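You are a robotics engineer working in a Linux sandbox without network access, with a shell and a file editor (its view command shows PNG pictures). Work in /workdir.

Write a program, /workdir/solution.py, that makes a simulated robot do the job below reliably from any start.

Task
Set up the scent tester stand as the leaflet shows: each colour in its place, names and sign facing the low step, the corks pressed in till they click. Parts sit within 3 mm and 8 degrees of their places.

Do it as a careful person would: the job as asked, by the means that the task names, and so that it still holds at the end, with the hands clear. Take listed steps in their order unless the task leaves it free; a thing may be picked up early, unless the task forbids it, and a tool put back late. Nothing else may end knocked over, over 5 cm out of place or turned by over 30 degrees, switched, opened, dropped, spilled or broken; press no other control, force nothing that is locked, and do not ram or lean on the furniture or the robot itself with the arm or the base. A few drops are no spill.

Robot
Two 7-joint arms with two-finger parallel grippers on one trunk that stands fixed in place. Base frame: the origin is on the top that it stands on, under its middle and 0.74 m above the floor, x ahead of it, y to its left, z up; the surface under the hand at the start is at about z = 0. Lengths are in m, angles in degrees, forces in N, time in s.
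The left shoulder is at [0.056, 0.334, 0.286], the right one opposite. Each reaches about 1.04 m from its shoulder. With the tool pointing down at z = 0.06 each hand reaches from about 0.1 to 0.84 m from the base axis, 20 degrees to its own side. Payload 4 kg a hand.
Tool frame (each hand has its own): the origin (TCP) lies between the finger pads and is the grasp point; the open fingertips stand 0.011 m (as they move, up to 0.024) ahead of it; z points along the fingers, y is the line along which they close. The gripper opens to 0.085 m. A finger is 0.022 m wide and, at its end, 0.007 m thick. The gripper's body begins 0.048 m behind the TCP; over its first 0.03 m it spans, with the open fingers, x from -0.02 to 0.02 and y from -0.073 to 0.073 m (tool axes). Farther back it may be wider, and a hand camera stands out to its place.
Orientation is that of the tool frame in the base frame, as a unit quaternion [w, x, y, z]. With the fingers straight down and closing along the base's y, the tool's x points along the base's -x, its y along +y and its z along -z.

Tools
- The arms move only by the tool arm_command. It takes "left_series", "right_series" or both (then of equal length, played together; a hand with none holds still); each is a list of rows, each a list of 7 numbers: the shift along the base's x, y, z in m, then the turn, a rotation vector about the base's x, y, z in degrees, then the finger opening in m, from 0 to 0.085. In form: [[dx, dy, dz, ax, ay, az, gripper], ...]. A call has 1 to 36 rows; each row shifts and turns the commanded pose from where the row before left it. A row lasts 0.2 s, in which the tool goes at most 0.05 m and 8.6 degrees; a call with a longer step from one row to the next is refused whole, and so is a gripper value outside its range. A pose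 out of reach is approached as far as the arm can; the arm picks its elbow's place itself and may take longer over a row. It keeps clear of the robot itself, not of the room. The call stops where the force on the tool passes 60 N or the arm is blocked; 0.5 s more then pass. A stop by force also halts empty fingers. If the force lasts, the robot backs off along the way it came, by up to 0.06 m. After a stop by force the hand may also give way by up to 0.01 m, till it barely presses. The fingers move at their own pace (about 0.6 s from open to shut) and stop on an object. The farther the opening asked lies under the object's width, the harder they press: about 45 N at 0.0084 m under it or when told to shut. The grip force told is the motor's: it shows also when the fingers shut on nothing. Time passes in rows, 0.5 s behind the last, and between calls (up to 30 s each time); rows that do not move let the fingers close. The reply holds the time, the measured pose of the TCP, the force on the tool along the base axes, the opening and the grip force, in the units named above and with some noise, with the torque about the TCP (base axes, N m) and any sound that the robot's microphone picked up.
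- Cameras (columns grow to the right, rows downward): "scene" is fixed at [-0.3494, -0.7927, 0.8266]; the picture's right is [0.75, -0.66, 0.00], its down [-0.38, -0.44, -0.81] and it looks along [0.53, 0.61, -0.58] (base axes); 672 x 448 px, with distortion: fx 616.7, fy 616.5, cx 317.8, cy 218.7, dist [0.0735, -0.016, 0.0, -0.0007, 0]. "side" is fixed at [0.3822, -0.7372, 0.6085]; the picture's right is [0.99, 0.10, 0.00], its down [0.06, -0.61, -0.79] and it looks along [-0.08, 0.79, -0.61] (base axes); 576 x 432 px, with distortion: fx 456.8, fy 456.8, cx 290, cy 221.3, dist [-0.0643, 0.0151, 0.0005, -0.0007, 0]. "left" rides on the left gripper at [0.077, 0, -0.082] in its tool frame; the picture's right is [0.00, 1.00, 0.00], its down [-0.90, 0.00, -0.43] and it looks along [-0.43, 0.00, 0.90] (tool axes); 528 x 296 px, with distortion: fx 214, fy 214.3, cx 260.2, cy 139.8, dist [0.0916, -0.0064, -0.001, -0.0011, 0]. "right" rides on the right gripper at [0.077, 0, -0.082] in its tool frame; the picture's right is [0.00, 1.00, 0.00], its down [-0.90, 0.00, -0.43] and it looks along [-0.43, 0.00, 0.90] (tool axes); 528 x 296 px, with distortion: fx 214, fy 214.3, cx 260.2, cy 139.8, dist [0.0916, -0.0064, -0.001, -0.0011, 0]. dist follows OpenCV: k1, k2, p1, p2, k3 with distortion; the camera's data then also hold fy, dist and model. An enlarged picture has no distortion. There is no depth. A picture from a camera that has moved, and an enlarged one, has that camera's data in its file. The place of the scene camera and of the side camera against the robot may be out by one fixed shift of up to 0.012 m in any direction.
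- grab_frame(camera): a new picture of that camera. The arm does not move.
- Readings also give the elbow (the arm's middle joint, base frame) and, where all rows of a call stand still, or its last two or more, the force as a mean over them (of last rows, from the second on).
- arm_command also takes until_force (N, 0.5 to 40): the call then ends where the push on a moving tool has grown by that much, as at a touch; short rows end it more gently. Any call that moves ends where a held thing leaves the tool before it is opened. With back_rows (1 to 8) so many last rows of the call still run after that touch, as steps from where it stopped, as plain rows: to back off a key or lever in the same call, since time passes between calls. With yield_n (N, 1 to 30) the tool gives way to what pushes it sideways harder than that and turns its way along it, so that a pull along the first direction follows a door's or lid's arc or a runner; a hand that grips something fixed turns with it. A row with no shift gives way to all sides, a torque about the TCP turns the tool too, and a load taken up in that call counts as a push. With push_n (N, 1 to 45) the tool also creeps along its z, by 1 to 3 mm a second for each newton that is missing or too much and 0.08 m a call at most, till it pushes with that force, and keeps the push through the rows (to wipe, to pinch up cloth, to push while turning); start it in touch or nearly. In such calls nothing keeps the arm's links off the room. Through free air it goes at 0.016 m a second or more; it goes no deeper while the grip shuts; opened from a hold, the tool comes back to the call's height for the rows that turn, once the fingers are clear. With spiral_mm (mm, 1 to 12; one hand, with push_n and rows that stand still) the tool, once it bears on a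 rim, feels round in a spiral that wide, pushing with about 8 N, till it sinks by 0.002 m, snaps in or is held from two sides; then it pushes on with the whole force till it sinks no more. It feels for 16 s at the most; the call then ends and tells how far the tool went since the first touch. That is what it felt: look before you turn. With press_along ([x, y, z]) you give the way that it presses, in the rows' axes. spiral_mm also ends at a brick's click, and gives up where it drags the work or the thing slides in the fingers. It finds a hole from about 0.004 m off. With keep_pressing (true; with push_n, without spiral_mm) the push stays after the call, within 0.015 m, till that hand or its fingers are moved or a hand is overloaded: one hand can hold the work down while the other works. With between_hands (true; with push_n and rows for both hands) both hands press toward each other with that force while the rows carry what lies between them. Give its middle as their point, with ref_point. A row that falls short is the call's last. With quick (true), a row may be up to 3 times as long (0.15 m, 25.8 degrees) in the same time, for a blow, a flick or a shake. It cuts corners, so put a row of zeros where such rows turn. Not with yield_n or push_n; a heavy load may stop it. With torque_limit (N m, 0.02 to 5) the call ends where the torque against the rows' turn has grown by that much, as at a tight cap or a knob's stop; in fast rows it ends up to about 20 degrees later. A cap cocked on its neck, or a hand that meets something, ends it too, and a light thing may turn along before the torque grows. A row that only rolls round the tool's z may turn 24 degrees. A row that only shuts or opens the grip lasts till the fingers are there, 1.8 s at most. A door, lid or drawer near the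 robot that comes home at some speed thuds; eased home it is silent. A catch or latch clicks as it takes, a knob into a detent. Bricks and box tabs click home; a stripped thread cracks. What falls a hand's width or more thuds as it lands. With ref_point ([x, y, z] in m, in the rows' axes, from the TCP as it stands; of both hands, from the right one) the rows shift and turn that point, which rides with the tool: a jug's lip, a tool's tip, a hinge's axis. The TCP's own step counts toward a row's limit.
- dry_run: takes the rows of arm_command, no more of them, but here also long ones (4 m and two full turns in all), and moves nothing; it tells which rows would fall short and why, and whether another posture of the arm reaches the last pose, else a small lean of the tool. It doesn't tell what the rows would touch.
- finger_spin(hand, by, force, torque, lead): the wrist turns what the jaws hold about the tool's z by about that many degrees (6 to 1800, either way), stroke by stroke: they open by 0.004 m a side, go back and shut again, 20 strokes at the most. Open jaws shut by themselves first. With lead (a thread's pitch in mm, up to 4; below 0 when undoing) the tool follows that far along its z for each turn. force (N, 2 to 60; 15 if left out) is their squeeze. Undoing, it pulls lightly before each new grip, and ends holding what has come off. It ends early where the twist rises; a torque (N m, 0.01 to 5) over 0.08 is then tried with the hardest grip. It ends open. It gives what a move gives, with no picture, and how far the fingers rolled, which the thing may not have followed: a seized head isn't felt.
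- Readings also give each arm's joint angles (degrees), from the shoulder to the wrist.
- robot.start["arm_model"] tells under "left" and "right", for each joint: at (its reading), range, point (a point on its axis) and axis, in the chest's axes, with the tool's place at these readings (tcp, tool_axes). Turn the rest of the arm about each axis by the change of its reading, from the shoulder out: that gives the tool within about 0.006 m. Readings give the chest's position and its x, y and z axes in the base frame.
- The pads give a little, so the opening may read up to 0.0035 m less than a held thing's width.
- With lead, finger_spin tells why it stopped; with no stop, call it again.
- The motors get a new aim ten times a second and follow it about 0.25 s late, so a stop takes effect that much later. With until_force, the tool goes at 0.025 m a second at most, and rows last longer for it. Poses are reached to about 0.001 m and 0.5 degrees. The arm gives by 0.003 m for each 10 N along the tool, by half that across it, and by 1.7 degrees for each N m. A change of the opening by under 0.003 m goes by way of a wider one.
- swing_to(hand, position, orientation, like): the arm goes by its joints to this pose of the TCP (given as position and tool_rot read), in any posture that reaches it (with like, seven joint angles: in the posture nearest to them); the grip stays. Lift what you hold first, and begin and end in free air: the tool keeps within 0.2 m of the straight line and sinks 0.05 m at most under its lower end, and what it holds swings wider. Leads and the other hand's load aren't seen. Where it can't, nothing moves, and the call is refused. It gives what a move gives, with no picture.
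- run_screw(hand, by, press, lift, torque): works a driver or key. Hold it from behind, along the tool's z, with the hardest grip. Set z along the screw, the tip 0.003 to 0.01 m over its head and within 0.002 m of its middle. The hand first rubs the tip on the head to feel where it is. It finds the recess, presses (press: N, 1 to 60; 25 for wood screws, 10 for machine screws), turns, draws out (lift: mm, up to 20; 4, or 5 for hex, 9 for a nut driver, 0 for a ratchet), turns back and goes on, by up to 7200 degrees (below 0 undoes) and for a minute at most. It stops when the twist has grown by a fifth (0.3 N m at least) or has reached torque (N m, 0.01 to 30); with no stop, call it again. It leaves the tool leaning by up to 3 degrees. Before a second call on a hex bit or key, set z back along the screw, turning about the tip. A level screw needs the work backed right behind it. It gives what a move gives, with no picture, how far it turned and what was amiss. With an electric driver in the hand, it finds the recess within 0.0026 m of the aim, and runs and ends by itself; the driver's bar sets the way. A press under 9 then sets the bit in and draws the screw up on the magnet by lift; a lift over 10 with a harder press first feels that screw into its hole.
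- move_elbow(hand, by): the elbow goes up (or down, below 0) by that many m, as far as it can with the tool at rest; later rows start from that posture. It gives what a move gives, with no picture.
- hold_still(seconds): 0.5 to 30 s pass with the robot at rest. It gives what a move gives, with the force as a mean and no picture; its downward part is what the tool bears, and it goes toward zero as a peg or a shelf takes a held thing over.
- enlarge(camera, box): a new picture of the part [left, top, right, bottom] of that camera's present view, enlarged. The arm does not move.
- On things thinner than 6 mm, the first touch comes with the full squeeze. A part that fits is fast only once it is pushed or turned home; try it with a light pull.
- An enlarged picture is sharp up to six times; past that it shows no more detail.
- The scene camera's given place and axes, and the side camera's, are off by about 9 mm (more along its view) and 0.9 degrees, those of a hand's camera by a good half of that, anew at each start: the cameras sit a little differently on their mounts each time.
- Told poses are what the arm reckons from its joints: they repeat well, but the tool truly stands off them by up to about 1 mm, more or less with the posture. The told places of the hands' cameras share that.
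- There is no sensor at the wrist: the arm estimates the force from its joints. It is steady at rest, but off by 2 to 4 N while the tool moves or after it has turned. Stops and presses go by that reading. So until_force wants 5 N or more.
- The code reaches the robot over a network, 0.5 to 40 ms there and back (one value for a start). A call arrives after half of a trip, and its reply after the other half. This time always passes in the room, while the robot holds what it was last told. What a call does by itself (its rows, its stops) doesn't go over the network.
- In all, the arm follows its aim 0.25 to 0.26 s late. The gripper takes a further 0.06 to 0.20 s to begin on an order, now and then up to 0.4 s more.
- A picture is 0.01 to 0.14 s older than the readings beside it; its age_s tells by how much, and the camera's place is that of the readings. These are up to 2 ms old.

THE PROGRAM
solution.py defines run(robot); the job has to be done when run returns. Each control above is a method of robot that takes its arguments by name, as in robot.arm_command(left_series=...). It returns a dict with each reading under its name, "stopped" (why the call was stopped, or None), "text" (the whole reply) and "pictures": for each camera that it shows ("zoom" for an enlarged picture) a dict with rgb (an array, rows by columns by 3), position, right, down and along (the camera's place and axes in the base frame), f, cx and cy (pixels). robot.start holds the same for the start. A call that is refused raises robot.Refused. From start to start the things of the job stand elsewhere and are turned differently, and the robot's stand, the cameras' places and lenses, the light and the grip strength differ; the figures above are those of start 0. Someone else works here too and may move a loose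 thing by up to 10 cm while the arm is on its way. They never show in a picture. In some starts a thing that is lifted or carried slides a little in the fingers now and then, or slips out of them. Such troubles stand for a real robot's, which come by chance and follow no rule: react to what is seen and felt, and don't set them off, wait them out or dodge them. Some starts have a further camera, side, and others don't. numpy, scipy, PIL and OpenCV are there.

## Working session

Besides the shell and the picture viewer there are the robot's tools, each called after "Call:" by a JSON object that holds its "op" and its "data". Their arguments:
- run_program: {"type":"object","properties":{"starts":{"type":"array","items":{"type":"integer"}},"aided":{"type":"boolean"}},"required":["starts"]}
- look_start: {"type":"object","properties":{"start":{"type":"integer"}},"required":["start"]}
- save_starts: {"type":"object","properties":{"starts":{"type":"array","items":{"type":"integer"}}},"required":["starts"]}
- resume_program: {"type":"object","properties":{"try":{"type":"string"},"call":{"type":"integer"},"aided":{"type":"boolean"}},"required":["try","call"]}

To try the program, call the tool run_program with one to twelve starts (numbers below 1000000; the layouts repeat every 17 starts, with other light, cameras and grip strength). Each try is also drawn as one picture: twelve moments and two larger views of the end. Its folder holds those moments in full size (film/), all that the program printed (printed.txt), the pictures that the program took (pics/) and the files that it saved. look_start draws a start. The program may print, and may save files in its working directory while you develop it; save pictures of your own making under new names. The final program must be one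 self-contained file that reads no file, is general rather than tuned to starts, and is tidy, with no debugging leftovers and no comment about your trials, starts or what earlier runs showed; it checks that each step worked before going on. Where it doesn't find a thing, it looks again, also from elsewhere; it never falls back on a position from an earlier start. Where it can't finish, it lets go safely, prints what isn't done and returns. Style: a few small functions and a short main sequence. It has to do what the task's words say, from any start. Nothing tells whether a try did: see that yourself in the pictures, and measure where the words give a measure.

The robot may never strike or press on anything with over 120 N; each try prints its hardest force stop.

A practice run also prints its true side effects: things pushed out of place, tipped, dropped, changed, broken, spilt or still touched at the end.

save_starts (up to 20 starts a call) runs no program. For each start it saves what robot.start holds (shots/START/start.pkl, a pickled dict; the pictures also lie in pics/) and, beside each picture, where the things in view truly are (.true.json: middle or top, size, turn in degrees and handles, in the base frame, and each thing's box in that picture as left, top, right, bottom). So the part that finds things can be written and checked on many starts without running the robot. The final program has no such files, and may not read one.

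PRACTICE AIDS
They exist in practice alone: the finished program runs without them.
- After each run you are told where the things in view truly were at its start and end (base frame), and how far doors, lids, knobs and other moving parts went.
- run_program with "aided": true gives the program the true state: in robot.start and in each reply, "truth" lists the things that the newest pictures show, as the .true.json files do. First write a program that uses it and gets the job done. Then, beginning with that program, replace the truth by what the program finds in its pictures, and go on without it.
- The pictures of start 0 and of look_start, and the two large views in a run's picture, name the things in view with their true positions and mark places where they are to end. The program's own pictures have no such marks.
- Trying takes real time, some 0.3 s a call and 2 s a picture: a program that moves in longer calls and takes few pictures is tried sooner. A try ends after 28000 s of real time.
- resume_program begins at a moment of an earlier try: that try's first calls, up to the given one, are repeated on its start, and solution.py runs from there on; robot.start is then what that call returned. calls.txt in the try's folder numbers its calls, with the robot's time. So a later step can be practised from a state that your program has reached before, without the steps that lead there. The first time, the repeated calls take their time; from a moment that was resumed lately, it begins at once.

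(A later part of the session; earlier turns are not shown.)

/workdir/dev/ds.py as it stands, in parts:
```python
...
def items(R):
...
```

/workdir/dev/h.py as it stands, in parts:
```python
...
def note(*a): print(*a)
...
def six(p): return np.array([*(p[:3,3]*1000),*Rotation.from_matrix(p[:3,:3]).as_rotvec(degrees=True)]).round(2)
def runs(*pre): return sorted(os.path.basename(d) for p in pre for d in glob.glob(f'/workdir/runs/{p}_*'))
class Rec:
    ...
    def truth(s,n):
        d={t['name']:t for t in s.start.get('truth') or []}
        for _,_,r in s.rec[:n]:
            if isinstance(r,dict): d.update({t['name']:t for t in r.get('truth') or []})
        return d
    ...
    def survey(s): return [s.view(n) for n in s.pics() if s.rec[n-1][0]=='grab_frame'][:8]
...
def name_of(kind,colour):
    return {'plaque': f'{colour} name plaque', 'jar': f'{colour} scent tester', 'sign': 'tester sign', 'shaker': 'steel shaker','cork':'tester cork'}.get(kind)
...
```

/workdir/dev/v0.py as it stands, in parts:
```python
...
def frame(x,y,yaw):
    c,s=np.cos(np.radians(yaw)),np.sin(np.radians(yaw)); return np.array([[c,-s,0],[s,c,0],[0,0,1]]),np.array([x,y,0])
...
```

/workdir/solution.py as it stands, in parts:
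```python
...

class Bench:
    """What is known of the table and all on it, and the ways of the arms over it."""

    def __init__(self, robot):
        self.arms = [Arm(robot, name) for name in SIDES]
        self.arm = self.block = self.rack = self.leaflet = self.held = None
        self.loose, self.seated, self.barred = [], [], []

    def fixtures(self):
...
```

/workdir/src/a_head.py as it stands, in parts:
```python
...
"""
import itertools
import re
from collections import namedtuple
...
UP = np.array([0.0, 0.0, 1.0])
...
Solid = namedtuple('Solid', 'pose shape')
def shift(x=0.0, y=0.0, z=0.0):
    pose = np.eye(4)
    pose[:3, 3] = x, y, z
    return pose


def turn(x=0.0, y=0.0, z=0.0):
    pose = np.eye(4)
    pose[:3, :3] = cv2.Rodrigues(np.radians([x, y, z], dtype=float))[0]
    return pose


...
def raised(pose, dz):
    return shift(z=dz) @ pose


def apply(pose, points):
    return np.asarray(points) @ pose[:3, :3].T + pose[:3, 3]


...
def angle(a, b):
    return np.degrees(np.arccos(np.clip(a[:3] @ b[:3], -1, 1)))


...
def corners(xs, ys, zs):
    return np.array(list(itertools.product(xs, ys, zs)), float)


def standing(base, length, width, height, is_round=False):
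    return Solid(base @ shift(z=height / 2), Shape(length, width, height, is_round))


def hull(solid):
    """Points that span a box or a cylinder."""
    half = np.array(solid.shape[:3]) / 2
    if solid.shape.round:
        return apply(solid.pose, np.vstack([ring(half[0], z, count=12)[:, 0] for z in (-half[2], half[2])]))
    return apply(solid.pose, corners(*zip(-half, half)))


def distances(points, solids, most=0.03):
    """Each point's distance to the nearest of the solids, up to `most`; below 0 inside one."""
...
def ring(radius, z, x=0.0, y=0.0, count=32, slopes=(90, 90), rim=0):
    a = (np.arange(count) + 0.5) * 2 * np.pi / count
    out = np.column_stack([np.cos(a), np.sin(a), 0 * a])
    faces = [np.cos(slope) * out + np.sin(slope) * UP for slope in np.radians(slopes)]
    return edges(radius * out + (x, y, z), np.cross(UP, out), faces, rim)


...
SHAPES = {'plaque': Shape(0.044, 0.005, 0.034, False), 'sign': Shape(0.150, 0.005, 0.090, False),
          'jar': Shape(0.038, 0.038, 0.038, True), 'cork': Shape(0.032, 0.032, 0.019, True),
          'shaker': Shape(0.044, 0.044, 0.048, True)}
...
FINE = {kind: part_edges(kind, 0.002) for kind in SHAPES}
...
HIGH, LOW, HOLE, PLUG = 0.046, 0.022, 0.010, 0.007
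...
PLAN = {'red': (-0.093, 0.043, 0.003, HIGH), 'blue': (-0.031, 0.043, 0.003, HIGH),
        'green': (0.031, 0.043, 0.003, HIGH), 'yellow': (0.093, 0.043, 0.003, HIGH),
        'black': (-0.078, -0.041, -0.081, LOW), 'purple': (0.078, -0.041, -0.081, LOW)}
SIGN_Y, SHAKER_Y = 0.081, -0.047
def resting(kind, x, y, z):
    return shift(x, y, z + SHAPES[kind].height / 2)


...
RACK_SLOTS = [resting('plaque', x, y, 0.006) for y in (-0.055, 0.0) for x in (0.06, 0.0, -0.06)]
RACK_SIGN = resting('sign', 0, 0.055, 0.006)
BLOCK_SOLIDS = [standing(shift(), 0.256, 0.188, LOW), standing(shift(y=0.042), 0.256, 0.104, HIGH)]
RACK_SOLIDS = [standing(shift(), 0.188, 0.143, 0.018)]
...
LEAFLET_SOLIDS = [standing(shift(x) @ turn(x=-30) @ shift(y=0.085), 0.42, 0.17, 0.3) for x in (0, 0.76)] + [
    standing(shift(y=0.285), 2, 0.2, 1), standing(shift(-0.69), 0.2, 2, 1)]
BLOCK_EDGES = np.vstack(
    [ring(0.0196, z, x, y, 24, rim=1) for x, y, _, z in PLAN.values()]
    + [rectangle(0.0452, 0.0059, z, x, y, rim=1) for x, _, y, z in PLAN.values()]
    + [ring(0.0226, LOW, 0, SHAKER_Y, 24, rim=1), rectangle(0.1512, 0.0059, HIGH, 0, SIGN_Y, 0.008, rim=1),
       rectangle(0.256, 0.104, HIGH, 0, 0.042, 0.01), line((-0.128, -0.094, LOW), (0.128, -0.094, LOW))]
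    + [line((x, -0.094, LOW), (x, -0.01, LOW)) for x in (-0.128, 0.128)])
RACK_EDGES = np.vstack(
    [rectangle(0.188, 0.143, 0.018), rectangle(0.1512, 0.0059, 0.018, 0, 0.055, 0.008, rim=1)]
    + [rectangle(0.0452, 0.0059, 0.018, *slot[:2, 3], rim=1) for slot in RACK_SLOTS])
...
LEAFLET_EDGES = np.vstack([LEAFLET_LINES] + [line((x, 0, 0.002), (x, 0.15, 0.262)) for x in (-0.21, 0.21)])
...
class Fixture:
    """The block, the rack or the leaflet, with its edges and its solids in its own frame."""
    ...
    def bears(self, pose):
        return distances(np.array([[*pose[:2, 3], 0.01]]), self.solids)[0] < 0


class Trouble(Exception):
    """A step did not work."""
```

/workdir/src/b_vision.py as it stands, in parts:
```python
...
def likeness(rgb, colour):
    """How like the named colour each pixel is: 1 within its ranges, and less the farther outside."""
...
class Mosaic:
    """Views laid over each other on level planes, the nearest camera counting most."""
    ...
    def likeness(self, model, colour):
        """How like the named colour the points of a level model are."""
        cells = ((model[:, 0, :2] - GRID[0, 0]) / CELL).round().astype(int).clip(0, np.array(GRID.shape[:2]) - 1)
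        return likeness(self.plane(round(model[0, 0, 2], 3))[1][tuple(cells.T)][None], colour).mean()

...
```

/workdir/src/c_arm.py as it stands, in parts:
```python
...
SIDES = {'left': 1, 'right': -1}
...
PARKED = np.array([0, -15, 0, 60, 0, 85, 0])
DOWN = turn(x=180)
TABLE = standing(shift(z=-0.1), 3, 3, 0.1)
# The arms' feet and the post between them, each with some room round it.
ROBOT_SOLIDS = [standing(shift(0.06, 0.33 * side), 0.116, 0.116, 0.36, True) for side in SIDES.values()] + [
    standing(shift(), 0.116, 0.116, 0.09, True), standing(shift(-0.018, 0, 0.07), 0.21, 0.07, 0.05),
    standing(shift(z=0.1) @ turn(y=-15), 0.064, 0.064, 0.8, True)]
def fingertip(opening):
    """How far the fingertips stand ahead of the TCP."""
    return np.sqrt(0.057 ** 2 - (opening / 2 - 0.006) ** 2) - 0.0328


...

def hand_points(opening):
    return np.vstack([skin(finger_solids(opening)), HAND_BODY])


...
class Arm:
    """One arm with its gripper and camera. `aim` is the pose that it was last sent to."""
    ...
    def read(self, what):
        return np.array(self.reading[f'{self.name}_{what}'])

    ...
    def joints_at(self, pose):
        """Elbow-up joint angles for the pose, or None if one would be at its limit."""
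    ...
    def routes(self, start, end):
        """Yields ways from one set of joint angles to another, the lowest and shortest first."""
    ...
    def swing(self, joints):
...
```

```bash
cd /workdir; cat > src/d_bench.py <<'E'

# ---------------------------------------------------------------- grips and ways

HOVER, PAD, MOST_TILT = 0.06, 0.011, 58
# How far from the top the fingers reach down a part: as a rule, and where there is little room.
GRIP_DEPTHS = {'plaque': (0.018, 0.012), 'sign': (0.035, 0.022), 'jar': (0.022, 0.014), 'cork': (0.0105, 0.007),
               'shaker': (0.026, 0.016)}
LEANS = (0, 12, 22, 35, 45, 55, 70, 90, 110, 125, 135, 145, 160, 180)
Grip = namedtuple('Grip', 'cost pose width opening')
Plan = namedtuple('Plan', 'cost arm grip pick goal')


def grip_on(kind, axes, lean, depth, cost):
    """A grip that closes along the y of these axes, and comes from their z, leaning about y."""
    across, width, height = np.abs(axes[:3, :3].T @ SHAPES[kind][:3])
    sin, cos = np.sin(np.radians(lean)), np.cos(np.radians(lean))
    aside = np.sign(lean % 180 and lean) * min(PAD * abs(sin), across / 2 - PAD * abs(cos) - 0.001)
    level = (height / 2 - min(depth, height - 0.001) + PAD * abs(sin)) * (1 if abs(lean) <= 90 else -1)
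    pose = axes @ shift(aside, 0, level) @ DOWN @ turn(y=lean) @ shift(z=-fingertip(width))
    return Grip(cost, pose, width, width + (0.007 if width < 0.01 else 0.011))


def grips(kind):
    """Yields the grips on a part, the usual ones first."""
    usual, shallow = GRIP_DEPTHS[kind]
    for lean in (sign * lean for lean in LEANS for sign in (1, -1)[:1 + bool(lean % 180)]):
        depths = [(usual, 0), (shallow, 2)] if abs(lean) < 30 else [(0.037, 0), (usual, 2 + abs(lean) // 30)]
        for (depth, cost), yaw in itertools.product(depths, (0,) if SHAPES[kind].round else (0, 180)):
            yield grip_on(kind, turn(z=yaw), lean, depth, cost)
    if SHAPES[kind].round:
        yield from (grip_on(kind, turn(x=x), 0, depth, 6) for x in (90, -90) for depth in (0.027, 0.016))
    elif kind == 'plaque':
        for axes, lean, yaw in itertools.product((turn(), turn(y=90)), (45, 35, 135, 145, 90), (90, -90)):
            yield from (grip_on(kind, axes @ turn(z=yaw), sign * lean, depth, cost)
                        for sign in (1, -1) for depth, cost in ((0.028, 6), (0.0205, 8)))


def tilt(tool):
    return angle(tool[:, 2], -UP)


def hover(tool):
    """The pose from which the hand looks at a part, and comes down on it."""
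    return tool @ shift(z=HOVER / tool[2, 2])


def clearance(poses, body, solids):
    return min(distances(apply(pose, body), solids).min() for pose in poses)


def steps_along(route, step):
    """Joint angles along a route, no farther apart than the step."""
    return [joints for a, b in itertools.pairwise(route)
            for joints in np.linspace(a, b, 2 + int(np.abs((b - a) / step).max()))[1:]]


def tool_pose(arm, kind, pose, grip, solids, bound=np.inf):
    """The cost and the pose of the tool that holds a part at this pose, upright and with room round
    it if it can be. The pose is None where the cost would pass the bound."""
    hand, best = hand_points(grip.opening), (bound, None)
    roll = arm.read('joint angles')[6]
    for spin in range(0, 360, 15) if SHAPES[kind].round else (0,):
        tool = pose @ turn(z=spin) @ grip.pose
        cost = tilt(tool) / 6
        if tilt(tool) > MOST_TILT or cost >= best[0] or apply(tool, hand)[:, 2].min() < -0.0005:
            continue
        joints = [arm.joints_at(end) for end in (tool, hover(tool), raised(tool, HOVER))]
        if any(q is None for q in joints):
            continue
        cost += abs(joints[0][6] - roll) / 200 + max(0, abs(joints[0][6]) - 150) / 20
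        for way in ([tool], np.vstack([np.linspace(tool, end, 4)[1:] for end in (hover(tool), raised(tool, HOVER))])):
            room = clearance(way, hand, solids) if cost < best[0] else -1
            total = cost + 1000 * max(0, 0.006 - room) + 5000 * max(0, -room) if len(way) == 1 else max(
                total, cost + 1000 * max(0, 0.006 - room) + 5000 * max(0, -room))
            if room < -0.004 or total >= best[0]:
                break
        else:
            best = total, tool
    return best


class Bench:
    """What is known of the table and all on it, and the ways of the arms over it."""

    def __init__(self, robot):
        self.heard, self.parts = [], []
        self.arms = [Arm(robot, name, self.heard) for name in SIDES]
        self.block, self.rack = Fixture(BLOCK_EDGES, BLOCK_SOLIDS), Fixture(RACK_EDGES, RACK_SOLIDS)
        self.leaflet = Fixture(LEAFLET_EDGES, LEAFLET_SOLIDS)
        self.arm = self.held = self.grip = None

    def known(self, but=None):
        return [part for part in self.parts if not part.lost and part not in (but, self.held)]

    def solids(self, but=None):
        return (ROBOT_SOLIDS + self.block.solids + self.rack.solids + self.leaflet.solids
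                + [part.solid for part in self.known(but)])

    def parts_on(self, fixture):
        return [part for part in self.known() if fixture.bears(part.pose)]

    def place(self, fixture, pose):
        """Notes a new pose of the block or the rack, and of all that stands on it."""
        for part in self.parts_on(fixture):
            part.pose = pose @ inv(fixture.pose) @ part.pose
        fixture.pose, fixture.lost = pose, False

    def body(self):
        """Points of the working hand and of what it holds, in the tool's frame."""
        if self.held is None:
            return hand_points(self.arm.opening)
        return np.vstack([hand_points(self.grip.width), hull(Solid(inv(self.grip.pose), self.held.shape))])

    def use(self, arm):
        """Parks the working arm, high and out of the way, and brings this one."""
        if arm is not self.arm:
            if self.arm is not None:
                self.travel(self.arm.ready)
                self.arm.swing(PARKED)
            self.arm = arm
            if arm is not None:
                arm.swing(arm.joints_at(arm.ready))

    def travel(self, goal):
        """Swings the working arm to the pose, by the simplest way that keeps well clear of everything."""
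        arm, body, solids = self.arm, self.body(), self.solids() + [TABLE]
        start, end = arm.read('joint angles'), arm.joints_at(goal)
        if end is None:
            raise Trouble('a pose is out of reach')

        def room(steps):
            return clearance(map(arm.pose_at, steps), body, solids)

        best, enough = (-1, None), min(0.025, room([start, end]) - 0.002)
        for route in arm.routes(start, end):
            this = room(steps_along(route, (3, 3, 5, 3, 5, 5, 10)))
            best = (this, route) if this > best[0] + 0.001 else best
            if best[0] >= enough:
                break
        note('  travel room', round(best[0], 4), round(enough, 4), len(best[1])) if best[0] < max(enough, 0.005) else 0
        if best[0] < min(enough, 0.003):
            raise Trouble('there is no free way')
        for joints in steps_along(best[1], (60, 60, 360, 360, 360, 360, 360)):
            arm.swing(joints)

    def resting_places(self, part):
        """Free places, each with a cost, where a part can be set down to be gripped anew."""
        solids, (_, width, height, is_round) = self.solids(), part.shape
        spots = corners(np.arange(0.14, 0.48, 0.04), np.arange(-0.36, 0.45, 0.04), (0.02,))
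        room = distances(spots, solids, most=0.09) - norm(spots - part.pose[:3, 3], axis=1) / 12
        spots = spots[np.argsort(-room)[:12:3], :2]
        if is_round:
            erect = [shift(x, y, height / 2) for x, y in spots]
        else:
            slots = [self.block.pose @ resting(part.kind, 0, SIGN_Y, HIGH - HOLE)] + [
                self.rack.pose @ slot for slot in (RACK_SLOTS if part.kind == 'plaque' else [RACK_SIGN])]
            others = [other.solid for other in self.known()]
            erect = [slot @ turn(z=yaw) for slot in slots for yaw in (0, 180)
                     if distances(apply(slot, FINE[part.kind][:, 0]), others).min() > 0.005]
        lying = [shift(x, y, width / 2) @ turn(z=yaw) @ turn(x=roll)
                 for x, y in spots for yaw in range(0, 360, 90) for roll in (-90, 90)[:2 - is_round]]
        return [(20, pose) for pose in erect] + [(45, pose) for pose in lying if part.kind != 'sign']

    def plan(self, part, seat):
        """The arm and the grip that take the part to its seat, or failing that to a resting place."""
        best, solids = Plan(np.inf, None, None, None, None), self.solids(but=part)
        goals = [(0, seat)] + self.resting_places(part)
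        for grip, arm in itertools.product(grips(part.kind), self.arms):
            cost = grip.cost + 2 * (arm is not self.arm)
            pick_cost, pick = tool_pose(arm, part.kind, part.pose, grip, solids, best.cost - cost)
            for extra, goal in goals if pick is not None else ():
                put_cost, put = tool_pose(arm, part.kind, goal, grip, solids, best.cost - cost - pick_cost - extra)
                if put is not None:
                    best = Plan(cost + pick_cost + extra + put_cost, arm, grip, pick, goal)
        if best.arm is None:
            raise Trouble('no hand can get at it')
        note('  plan', best.arm.name, round(best.cost, 1), 'grip', six(best.grip.pose), 'tilt', round(tilt(best.pick)), 'goal', 'seat' if best.goal is seat else six(best.goal))
        return best
E
python3 - <<'E'
s=open('/workdir/src/d_bench.py').read()
a=s.index("def tool_pose"); b=s.index("class Bench")
s=s[:a]+'''def crowding(poses, hand, solids):
    """The cost of the hand having little room at these poses."""
    room = clearance(poses, hand, solids)
    return 1000 * max(0, 0.006 - room) + 5000 * max(0, -room) if room > -0.004 else np.inf


def tool_pose(arm, kind, pose, grip, solids, bound=np.inf):
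    """The cost and the pose of the tool that holds a part at this pose, upright and with room round
    it if it can be. The pose is None where the cost would pass the bound."""
    hand, best, roll = hand_points(grip.opening), (bound, None), arm.read('joint angles')[6]
    for spin in range(0, 360, 15) if SHAPES[kind].round else (0,):
        tool = pose @ turn(z=spin) @ grip.pose
        cost = tilt(tool) / 6
        if tilt(tool) > MOST_TILT or cost >= best[0] or apply(tool, hand)[:, 2].min() < -0.0005:
            continue
        ends = hover(tool), raised(tool, HOVER)
        joints = [arm.joints_at(end) for end in (tool, *ends)]
        if any(q is None for q in joints):
            continue
        cost += abs(joints[0][6] - roll) / 200 + max(0, abs(joints[0][6]) - 150) / 20
        if cost < best[0] and cost + crowding([tool], hand, solids) < best[0]:
            cost += crowding(np.vstack([np.linspace(tool, end, 4) for end in ends]), hand, solids)
            best = (cost, tool) if cost < best[0] else best
    return best


'''+s[b:]
open('/workdir/src/d_bench.py','w').write(s)
s=open('/workdir/src/c_arm.py').read()
s=s.replace("TABLE = standing(shift(z=-0.1), 3, 3, 0.1)\n","# The table with the air just over it, which a travelling hand keeps out of.\nTABLE = standing(shift(z=-0.1), 3, 3, 0.13)\n")
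s=s.replace("def hand_points(opening):","@functools.cache\ndef hand_points(opening):")
open('/workdir/src/c_arm.py','w').write(s)
s=open('/workdir/src/a_head.py').read()
s=s.replace("import itertools\n","import functools\nimport itertools\n")
open('/workdir/src/a_head.py','w').write(s)
E
cat > /tmp/t8.py <<'E'
exec(open('dev/h.py').read())
# survey: round parts
for run in runs('011','012'):
    R=Rec(run); views=R.survey(); m=Mosaic(views); T=R.truth(55)
    solids=ROBOT_SOLIDS+Fixture(0,BLOCK_SOLIDS,R.block).solids+Fixture(0,RACK_SOLIDS,R.rack).solids+Fixture(0,LEAFLET_SOLIDS,R.leaflet).solids
    print(run)
    for kind in('jar','cork','shaker'):
        tops=[t for t in m.tops(kind) if distances(np.array([[t[1],t[2],.01]]),solids)[0]>.005]
        out=[]
        for sc,x,y in tops[:12 if kind!='shaker' else 3]:
            h=SHAPES[kind].height
            if kind=='jar':
                l={c:m.likeness(ring(.016,h,x,y),c) for c in PLAN}; c=max(l,key=l.get); txt=f"{c[:3]}{l[c]:.1f}/w{m.likeness(ring(.006,h,x,y),'white'):.1f}"
                ok=any(norm(np.array(t['centre'][:2])-(x,y))<.008 and n==name_of('jar',c) for n,t in T.items())
            elif kind=='cork': txt=f"{m.likeness(ring(.009,h,x,y),'tan'):.1f}"; ok=False
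            else: txt=''; ok='steel shaker' in T and norm(np.array(T['steel shaker']['centre'][:2])-(x,y))<.008
            out.append(f"{'*' if ok else ''}{sc:.2f}:{txt}")
        print('  ',kind,*out)
E
python3 /tmp/t8.py
```

```text
011_start1
   jar *0.92:yel0.3/w1.0 *0.89:red1.0/w1.0 *0.86:blu1.0/w1.0 *0.86:bla0.9/w1.0 *0.84:gre1.0/w1.0 *0.83:pur1.0/w1.0 0.63:red1.0/w0.0 0.62:red1.0/w0.0
   cork 0.91:0.9 0.90:1.0 0.89:1.0 0.89:1.0 0.89:0.8 0.88:1.0 0.77:0.1 0.76:0.0 0.74:0.1 0.73:0.1 0.70:0.0 0.70:0.1
   shaker *1.37: 0.75: 0.69:
012_start0
   jar 0.89:gre0.1/w1.0 *0.88:red1.0/w1.0 *0.87:blu1.0/w1.0 *0.85:bla1.0/w1.0 *0.83:pur1.0/w1.0 *0.83:gre1.0/w1.0 0.66:red1.0/w0.0 0.64:red1.0/w0.0 0.64:red1.0/w0.0
   cork 0.89:1.0 0.89:1.0 0.88:0.9 0.87:1.0 0.87:1.0 0.86:1.0 0.82:0.1 0.81:0.1 0.80:0.1 0.79:0.1 0.75:0.0 0.73:0.0
   shaker *1.11: 0.71: 0.70:
012_start10
   jar *0.91:yel0.2/w1.0 *0.88:red1.0/w1.0 *0.88:bla1.0/w1.0 *0.84:blu1.0/w1.0 *0.83:pur1.0/w1.0 *0.80:gre0.9/w1.0 0.65:red1.0/w0.0 0.64:red1.0/w0.0 0.62:red1.0/w0.0
   cork 0.92:1.0 0.92:1.0 0.91:1.0 0.90:0.9 0.89:0.8 0.88:0.9 0.78:0.0 0.77:0.0 0.76:0.1 0.76:0.1 0.76:0.0 0.74:0.0
   shaker *1.32: 0.75: 0.73:
012_start12
   jar *0.92:yel0.2/w1.0 *0.89:red1.0/w1.0 *0.88:blu1.0/w1.0 *0.86:pur1.0/w1.0 *0.85:bla0.9/w1.0 *0.84:gre1.0/w0.9
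   cork 0.91:1.0 0.90:1.0 0.89:0.9 0.88:0.9 0.87:0.8 0.83:0.9 0.81:0.1 0.79:0.0 0.76:0.0 0.73:0.2 0.73:0.1 0.71:0.1
   shaker *1.29: 0.72: 0.70:
012_start14
   jar 0.89:gre0.3/w1.0 *0.88:red1.0/w1.0 *0.88:blu1.0/w1.0 *0.84:pur1.0/w1.0 *0.83:bla0.7/w1.0 *0.82:gre1.0/w1.0 0.64:red1.0/w0.0 0.61:red1.0/w0.0
   cork 0.91:1.0 0.89:0.9 0.88:0.9 0.88:1.0 0.87:0.8 0.87:1.0 0.74:0.0 0.73:0.0 0.73:0.1 0.72:0.1 0.71:0.0 0.70:0.0
   shaker *1.34: 0.72: 0.71:
012_start15
   jar *0.91:yel0.5/w1.0 *0.88:red1.0/w1.0 *0.86:bla0.9/w1.0 *0.83:blu1.0/w1.0 *0.83:pur1.0/w1.0 *0.82:gre1.0/w1.0
   cork 0.90:1.0 0.89:1.0 0.89:0.9 0.89:1.0 0.88:0.8 0.88:0.9 0.79:0.2 0.73:0.0 0.73:0.0 0.72:0.0 0.70:0.0 0.67:0.0
   shaker *1.18: 0.70: 0.68:
012_start2
   jar 0.91:gre0.7/w1.0 *0.88:red1.0/w1.0 *0.85:blu1.0/w1.0 *0.83:pur1.0/w1.0 *0.81:bla1.0/w1.0 *0.80:gre0.8/w0.6 0.62:red1.0/w0.0 0.61:red1.0/w0.0
   cork 0.89:1.0 0.88:1.0 0.87:0.7 0.87:1.0 0.87:0.0 0.85:1.0 0.84:0.9 0.78:0.0 0.76:0.0 0.75:0.0 0.74:0.1 0.74:0.0
   shaker *1.10: 0.71: 0.66:
012_start3
   jar *0.89:red1.0/w1.0 *0.89:blu1.0/w1.0 *0.88:yel0.7/w0.9 *0.86:pur1.0/w1.0 *0.86:gre1.0/w1.0 *0.79:bla1.0/w0.7 0.60:red1.0/w0.0
   cork 0.91:1.0 0.91:1.0 0.91:1.0 0.90:1.0 0.88:1.0 0.87:1.0 0.77:0.3 0.75:0.1 0.74:0.0 0.73:0.0 0.71:0.0 0.67:0.1
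   shaker *1.30: 0.76: 0.74:
012_start4
   jar *0.93:yel0.3/w1.0 *0.89:red1.0/w1.0 *0.88:blu1.0/w1.0 *0.84:pur1.0/w1.0 *0.84:gre1.0/w1.0 *0.82:bla0.6/w1.0 0.61:red1.0/w0.0
   cork 0.91:0.6 0.90:1.0 0.90:1.0 0.90:0.8 0.89:1.0 0.88:0.9 0.82:0.1 0.78:0.0 0.73:0.0 0.73:0.0 0.73:0.0 0.72:0.0
   shaker *1.20: 0.71: 0.70:
012_start5
   jar *0.89:red1.0/w1.0 0.88:gre0.3/w1.0 *0.83:bla1.0/w1.0 *0.83:blu1.0/w1.0 *0.81:pur1.0/w1.0 *0.81:gre1.0/w1.0 0.61:red1.0/w0.0
   cork 0.87:0.6 0.86:0.9 0.86:1.0 0.84:1.0 0.84:0.9 0.82:0.6 0.76:0.0 0.73:0.1 0.72:0.1 0.72:0.1 0.71:0.1 0.70:0.0
   shaker *1.19: 0.76: 0.69:
012_start7
   jar *0.94:yel0.5/w1.0 *0.89:red1.0/w1.0 *0.88:pur1.0/w1.0 *0.85:bla1.0/w1.0 *0.83:blu1.0/w1.0 *0.81:gre1.0/w1.0
   cork 0.90:0.9 0.90:1.0 0.88:1.0 0.88:1.0 0.86:1.0 0.86:1.0 0.78:0.0 0.77:0.0 0.77:0.0 0.74:0.0 0.72:0.1 0.71:0.0
   shaker *1.36: 0.76: 0.72:
```

```bash
cd /workdir && ls -la . src dev dev/old && cat build.sh && cat src/a_head.py
```

```text
.:
total 100
drwxr-xr-x  9 agent agent  4096 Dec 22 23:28 .
drwxr-xr-x 22 root  root   4096 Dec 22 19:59 ..
drwxr-xr-x  2 agent agent  4096 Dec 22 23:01 __pycache__
-rwxr-xr-x  1 agent agent   103 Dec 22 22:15 build.sh
drwxr-xr-x  4 agent agent  4096 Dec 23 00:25 dev
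-rwxr-xr-x  1 agent agent   399 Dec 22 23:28 ev.sh
-rw-r--r--  1 agent agent   689 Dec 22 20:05 mont.py
drwxr-xr-x  2 agent agent  4096 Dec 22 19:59 pics
drwxr-xr-x 31 agent agent  4096 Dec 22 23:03 runs
drwxr-xr-x 19 agent agent  4096 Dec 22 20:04 shots
-rw-r--r--  1 agent agent 47255 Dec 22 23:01 solution.py
drwxr-xr-x  2 agent agent  4096 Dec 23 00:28 src
drwxr-xr-x  3 agent agent  4096 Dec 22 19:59 start0
-rw-r--r--  1 agent agent   835 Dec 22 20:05 tr.py

dev:
total 48
drwxr-xr-x 4 agent agent 4096 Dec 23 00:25 .
drwxr-xr-x 9 agent agent 4096 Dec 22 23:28 ..
drwxr-xr-x 2 agent agent 4096 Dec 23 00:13 cal
-rw-r--r-- 1 agent agent  952 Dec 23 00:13 ds.py
-rw-r--r-- 1 agent agent 3766 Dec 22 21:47 explore1.py
-rw-r--r-- 1 agent agent 1228 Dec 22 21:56 explore2.py
-rw-r--r-- 1 agent agent 3041 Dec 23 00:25 h.py
-rw-r--r-- 1 agent agent  760 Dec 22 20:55 io_.py
-rw-r--r-- 1 agent agent 2740 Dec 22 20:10 kin.py
drwxr-xr-x 2 agent agent 4096 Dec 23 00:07 old
-rw-r--r-- 1 agent agent 3948 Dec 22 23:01 tail.py
-rw-r--r-- 1 agent agent 3587 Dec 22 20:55 v0.py

dev/old:
total 68
drwxr-xr-x 2 agent agent  4096 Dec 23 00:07 .
drwxr-xr-x 4 agent agent  4096 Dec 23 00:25 ..
-rw-r--r-- 1 agent agent  7639 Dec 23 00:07 a_head.py
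-rw-r--r-- 1 agent agent 10781 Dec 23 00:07 b_vision.py
-rw-r--r-- 1 agent agent  9725 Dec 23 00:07 c_arm.py
-rw-r--r-- 1 agent agent  5656 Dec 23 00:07 d_bench.py
-rw-r--r-- 1 agent agent  9506 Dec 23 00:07 e_job.py
-rw-r--r-- 1 agent agent  2661 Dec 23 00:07 h.py
-rw-r--r-- 1 agent agent  3948 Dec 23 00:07 tail.py

src:
total 60
drwxr-xr-x 2 agent agent  4096 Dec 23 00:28 .
drwxr-xr-x 9 agent agent  4096 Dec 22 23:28 ..
-rw-r--r-- 1 agent agent 10779 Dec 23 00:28 a_head.py
-rw-r--r-- 1 agent agent 14105 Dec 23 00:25 b_vision.py
-rw-r--r-- 1 agent agent  9201 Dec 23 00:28 c_arm.py
-rw-r--r-- 1 agent agent  9264 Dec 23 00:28 d_bench.py
#!/bin/sh
cd /workdir; cat src/[a-z]_*.py dev/tail.py > solution.py; python3 -m py_compile solution.py
"""Sets up the scent tester stand as its leaflet shows. Lengths are in m, angles in degrees.

A pose is a 4 x 4 matrix. A part's own frame lies in its middle, with z up; that of the block
and of the rack lies on the table. The writing on a plate, and the block's low step, face -y.
"""
import functools
import itertools
import re
from collections import namedtuple
from dataclasses import dataclass

import cv2
import numpy as np
from numpy.linalg import inv, norm
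from scipy import fft, ndimage
from scipy.optimize import least_squares, linear_sum_assignment
from scipy.spatial.transform import Rotation

# ---------------------------------------------------------------- geometry

UP = np.array([0.0, 0.0, 1.0])
Shape = namedtuple('Shape', 'length width height round')
Solid = namedtuple('Solid', 'pose shape')


def shift(x=0.0, y=0.0, z=0.0):
    pose = np.eye(4)
    pose[:3, 3] = x, y, z
    return pose


def turn(x=0.0, y=0.0, z=0.0):
    pose = np.eye(4)
    pose[:3, :3] = cv2.Rodrigues(np.radians([x, y, z], dtype=float))[0]
    return pose


def nudge(steps):
    """Changes of pose, each given as three shifts in mm and a rotation vector."""
    steps = np.asarray(steps, float)
    poses = np.zeros(steps.shape[:-1] + (4, 4))
    poses[..., :3, :3] = Rotation.from_rotvec(steps[..., 3:], degrees=True).as_matrix()
    poses[..., :3, 3], poses[..., 3, 3] = steps[..., :3] / 1000, 1
    return poses


def raised(pose, dz):
    return shift(z=dz) @ pose


def apply(pose, points):
    return np.asarray(points) @ pose[:3, :3].T + pose[:3, 3]


def wrap(angle):
    return (angle + 180) % 360 - 180


def heading(vector):
    return np.degrees(np.arctan2(vector[1], vector[0]))


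def angle(a, b):
    return np.degrees(np.arccos(np.clip(a[:3] @ b[:3], -1, 1)))


def gap(a, b):
    return norm(a[:3, 3] - b[:3, 3])


def corners(xs, ys, zs):
    return np.array(list(itertools.product(xs, ys, zs)), float)


def standing(base, length, width, height, is_round=False):
    return Solid(base @ shift(z=height / 2), Shape(length, width, height, is_round))


def hull(solid):
    """Points that span a box or a cylinder."""
    half = np.array(solid.shape[:3]) / 2
    if solid.shape.round:
        return apply(solid.pose, np.vstack([ring(half[0], z, count=12)[:, 0] for z in (-half[2], half[2])]))
    return apply(solid.pose, corners(*zip(-half, half)))


def distances(points, solids, most=0.03):
    """Each point's distance to the nearest of the solids, up to `most`; below 0 inside one."""
    least, middle = np.full(len(points), most), points.mean(axis=0)
    span = norm(points - middle, axis=1).max()
    for pose, shape in solids:
        if norm(pose[:3, 3] - middle) < span + most + norm(shape[:3]) / 2:
            out = np.abs((points - pose[:3, 3]) @ pose[:3, :3]).T
            if shape.round:
                out[0], out[1] = np.hypot(out[0], out[1]), 0
            out -= np.array(shape[:3])[:, None] / 2
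            least = np.minimum(least, norm(np.maximum(out, 0), axis=0) + np.minimum(out.max(axis=0), 0))
    return least


# ---------------------------------------------------------------- edge models


def edges(points, along, faces=(UP, UP), rim=0, smooth=0):
    """An edge model. For each point it holds the place, the edge's direction, the normals of the
    two faces that meet there, and whether it is a hole's rim or lies on a smooth wall."""
    return np.stack(np.broadcast_arrays(points, along, *faces, (rim, smooth, 0.0)), axis=1)


def ring(radius, z, x=0.0, y=0.0, count=32, slopes=(90, 90), rim=0):
    a = (np.arange(count) + 0.5) * 2 * np.pi / count
    out = np.column_stack([np.cos(a), np.sin(a), 0 * a])
    faces = [np.cos(slope) * out + np.sin(slope) * UP for slope in np.radians(slopes)]
    return edges(radius * out + (x, y, z), np.cross(UP, out), faces, rim)


def line(a, b, spacing=0.01, **options):
    way = np.subtract(b, a)
    shares = np.linspace(0, 1, max(3, round(norm(way) / spacing) + 1))[1:-1, None]
    return edges(a + shares * way, way / norm(way), **options)


def rectangle(width, depth, z, x=0.0, y=0.0, spacing=0.005, rim=0):
    ends = [(x + i * width / 2, y + j * depth / 2, z) for i, j in ((1, -1), (1, 1), (-1, 1), (-1, -1))]
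    return np.vstack([line(ends[k - 1], ends[k], spacing, rim=rim) for k in range(4)])


def placed(pose, model):
    moved = model.copy()
    moved[:, :4] = (model[:, :4].reshape(-1, 3) @ pose[:3, :3].T).reshape(-1, 4, 3)
    moved[:, 0] += pose[:3, 3]
    return moved


def visible(model, eyes):
    """Which edge points show from each eye, given in the model's frame."""
    one, other = (eyes @ model[:, k].T > np.sum(model[:, 0] * model[:, k], axis=1) for k in (2, 3))
    return np.where(model[:, 4, 1] > 0, one ^ other, one | other)


def part_edges(kind, spacing):
    half = np.array(SHAPES[kind][:3]) / 2
    if not SHAPES[kind].round:
        return np.vstack([line((a + b - along) * half, (a + b + along) * half, spacing / (1 + 1.5 * along[1]), faces=(a, b))
                          for along, u, v in (np.roll(np.eye(3), k, axis=0) for k in range(3))
                          for a, b in itertools.product((u, -u), (v, -v))])
    count = round(2 * np.pi * half[0] / spacing)
    (radius, top, _), (_, bottom, _) = RINGS[kind][:2]
    wall = line((radius, 0, bottom), (radius, 0, top), spacing, smooth=1,
                faces=[turn(z=side * 180 / count)[:3, 0] for side in (1, -1)])
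    return np.vstack([ring(r, z, count=count, slopes=slopes) for r, z, slopes in RINGS[kind]]
                     + [placed(turn(z=360 * k / count), wall) for k in range(count)])


# ---------------------------------------------------------------- the kit

SHAPES = {'plaque': Shape(0.044, 0.005, 0.034, False), 'sign': Shape(0.150, 0.005, 0.090, False),
          'jar': Shape(0.038, 0.038, 0.038, True), 'cork': Shape(0.032, 0.032, 0.019, True),
          'shaker': Shape(0.044, 0.044, 0.048, True)}
# A round part's edges, the wall's two ends first: radius, height and the slopes of the faces' normals.
RINGS = {'jar': [(0.019, 0.0188, (90, 0)), (0.0188, -0.0178, (-90, 0)), (0.0133, 0.019, (90, 90))],
         'cork': [(0.016, 0.0085, (45, 0)), (0.016, -0.0025, (-90, 0)), (0.015, 0.0095, (90, 90)),
                  (0.0125, -0.0095, (-90, -35))],
         'shaker': [(0.022, 0.0202, (90, 0)), (0.022, -0.0234, (-90, 0)), (0.019, 0.024, (90, 90))]}
FINE = {kind: part_edges(kind, 0.002) for kind in SHAPES}
COARSE = {kind: part_edges(kind, 0.012 if kind == 'sign' else 0.006) for kind in SHAPES}
# The ranges of each colour's hue, vividness and brightness, with the table's colour as white.
COLOURS = {'red': ((-12, 13), (0.35, 1), (0, 2)), 'tan': ((23, 40), (0.3, 0.57), (0, 2)),
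           'yellow': ((39, 64), (0.53, 1), (0, 2)), 'green': ((75, 145), (0.25, 1), (0, 2)),
           'blue': ((205, 250), (0.22, 1), (0, 2)), 'purple': ((265, 338), (0.25, 1), (0, 2)),
           'black': ((0, 360), (0, 0.26), (0, 0.45)), 'white': ((0, 360), (0, 0.2), (0.7, 2))}
HIGH, LOW, HOLE, PLUG = 0.046, 0.022, 0.010, 0.007
# The leaflet's plan, in the block's frame: x, the jar's y, the plaque's y and the step's height.
PLAN = {'red': (-0.093, 0.043, 0.003, HIGH), 'blue': (-0.031, 0.043, 0.003, HIGH),
        'green': (0.031, 0.043, 0.003, HIGH), 'yellow': (0.093, 0.043, 0.003, HIGH),
        'black': (-0.078, -0.041, -0.081, LOW), 'purple': (0.078, -0.041, -0.081, LOW)}
SIGN_Y, SHAKER_Y = 0.081, -0.047


def resting(kind, x, y, z):
    return shift(x, y, z + SHAPES[kind].height / 2)


# Each part's seat on the block, in the order of the leaflet's steps.
SEATS = {**{('plaque', colour): resting('plaque', x, y, z - HOLE) for colour, (x, _, y, z) in PLAN.items()},
         **{('jar', colour): resting('jar', x, y, z - HOLE) for colour, (x, y, _, z) in PLAN.items()},
         **{('cork', colour): resting('cork', x, y, z - HOLE + SHAPES['jar'].height - PLUG)
            for colour, (x, y, _, z) in PLAN.items()},
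         ('sign', None): resting('sign', 0, SIGN_Y, HIGH - HOLE),
         ('shaker', None): resting('shaker', 0, SHAKER_Y, LOW - HOLE)}
RACK_SLOTS = [resting('plaque', x, y, 0.006) for y in (-0.055, 0.0) for x in (0.06, 0.0, -0.06)]
RACK_SIGN = resting('sign', 0, 0.055, 0.006)

BLOCK_SOLIDS = [standing(shift(), 0.256, 0.188, LOW), standing(shift(y=0.042), 0.256, 0.104, HIGH)]
RACK_SOLIDS = [standing(shift(), 0.188, 0.143, 0.018)]
# The leaflet, the next kit's leaflet, the wall behind them and the wall on the left.
LEAFLET_SOLIDS = [standing(shift(x) @ turn(x=-30) @ shift(y=0.085), 0.42, 0.17, 0.3) for x in (0, 0.76)] + [
    standing(shift(y=0.285), 2, 0.2, 1), standing(shift(-0.69), 0.2, 2, 1)]

BLOCK_EDGES = np.vstack(
    [ring(0.0196, z, x, y, 24, rim=1) for x, y, _, z in PLAN.values()]
    + [rectangle(0.0452, 0.0059, z, x, y, rim=1) for x, _, y, z in PLAN.values()]
    + [ring(0.0226, LOW, 0, SHAKER_Y, 24, rim=1), rectangle(0.1512, 0.0059, HIGH, 0, SIGN_Y, 0.008, rim=1),
       rectangle(0.256, 0.104, HIGH, 0, 0.042, 0.01), line((-0.128, -0.094, LOW), (0.128, -0.094, LOW))]
    + [line((x, -0.094, LOW), (x, -0.01, LOW)) for x in (-0.128, 0.128)])
RACK_EDGES = np.vstack(
    [rectangle(0.188, 0.143, 0.018), rectangle(0.1512, 0.0059, 0.018, 0, 0.055, 0.008, rim=1)]
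    + [rectangle(0.0452, 0.0059, 0.018, *slot[:2, 3], rim=1) for slot in RACK_SLOTS])
FULL_RACK_EDGES = np.vstack(
    [rectangle(0.188, 0.143, 0.018, spacing=0.01), placed(RACK_SIGN, rectangle(0.15, 0.005, 0.045, spacing=0.01))]
    + [placed(slot, rectangle(0.044, 0.005, 0.017, spacing=0.008)) for slot in RACK_SLOTS])
LEAFLET_LINES = placed(shift(z=0.002) @ turn(x=-30), np.vstack([line((a, 0, z), (b, 0, z)) for a, b, z in (
    (-0.21, 0.21, 0), (0.057, 0.196, 0.0125), (0.057, 0.196, 0.114), (-0.2, 0.2, 0.138))]))
LEAFLET_EDGES = np.vstack([LEAFLET_LINES] + [line((x, 0, 0.002), (x, 0.15, 0.262)) for x in (-0.21, 0.21)])


@dataclass(eq=False)
class Part:
    """A part of the kit. A lost one's pose tells only where to look first."""
    kind: str
    colour: str
    pose: np.ndarray
    lost: bool = False
    unread: bool = False
    done: bool = False

    @property
    def shape(self):
        return SHAPES[self.kind]

    @property
    def solid(self):
        return Solid(self.pose, self.shape)


@dataclass(eq=False)
class Fixture:
    """The block, the rack or the leaflet, with its edges and its solids in its own frame."""
    edges: np.ndarray
    own_solids: list
    pose: np.ndarray = None
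    lost: bool = False

    @property
    def solids(self):
        return [] if self.pose is None else [Solid(self.pose @ pose, shape) for pose, shape in self.own_solids]

    def bears(self, pose):
        return distances(np.array([[*pose[:2, 3], 0.01]]), self.solids)[0] < 0


class Trouble(Exception):
    """A step did not work."""
```

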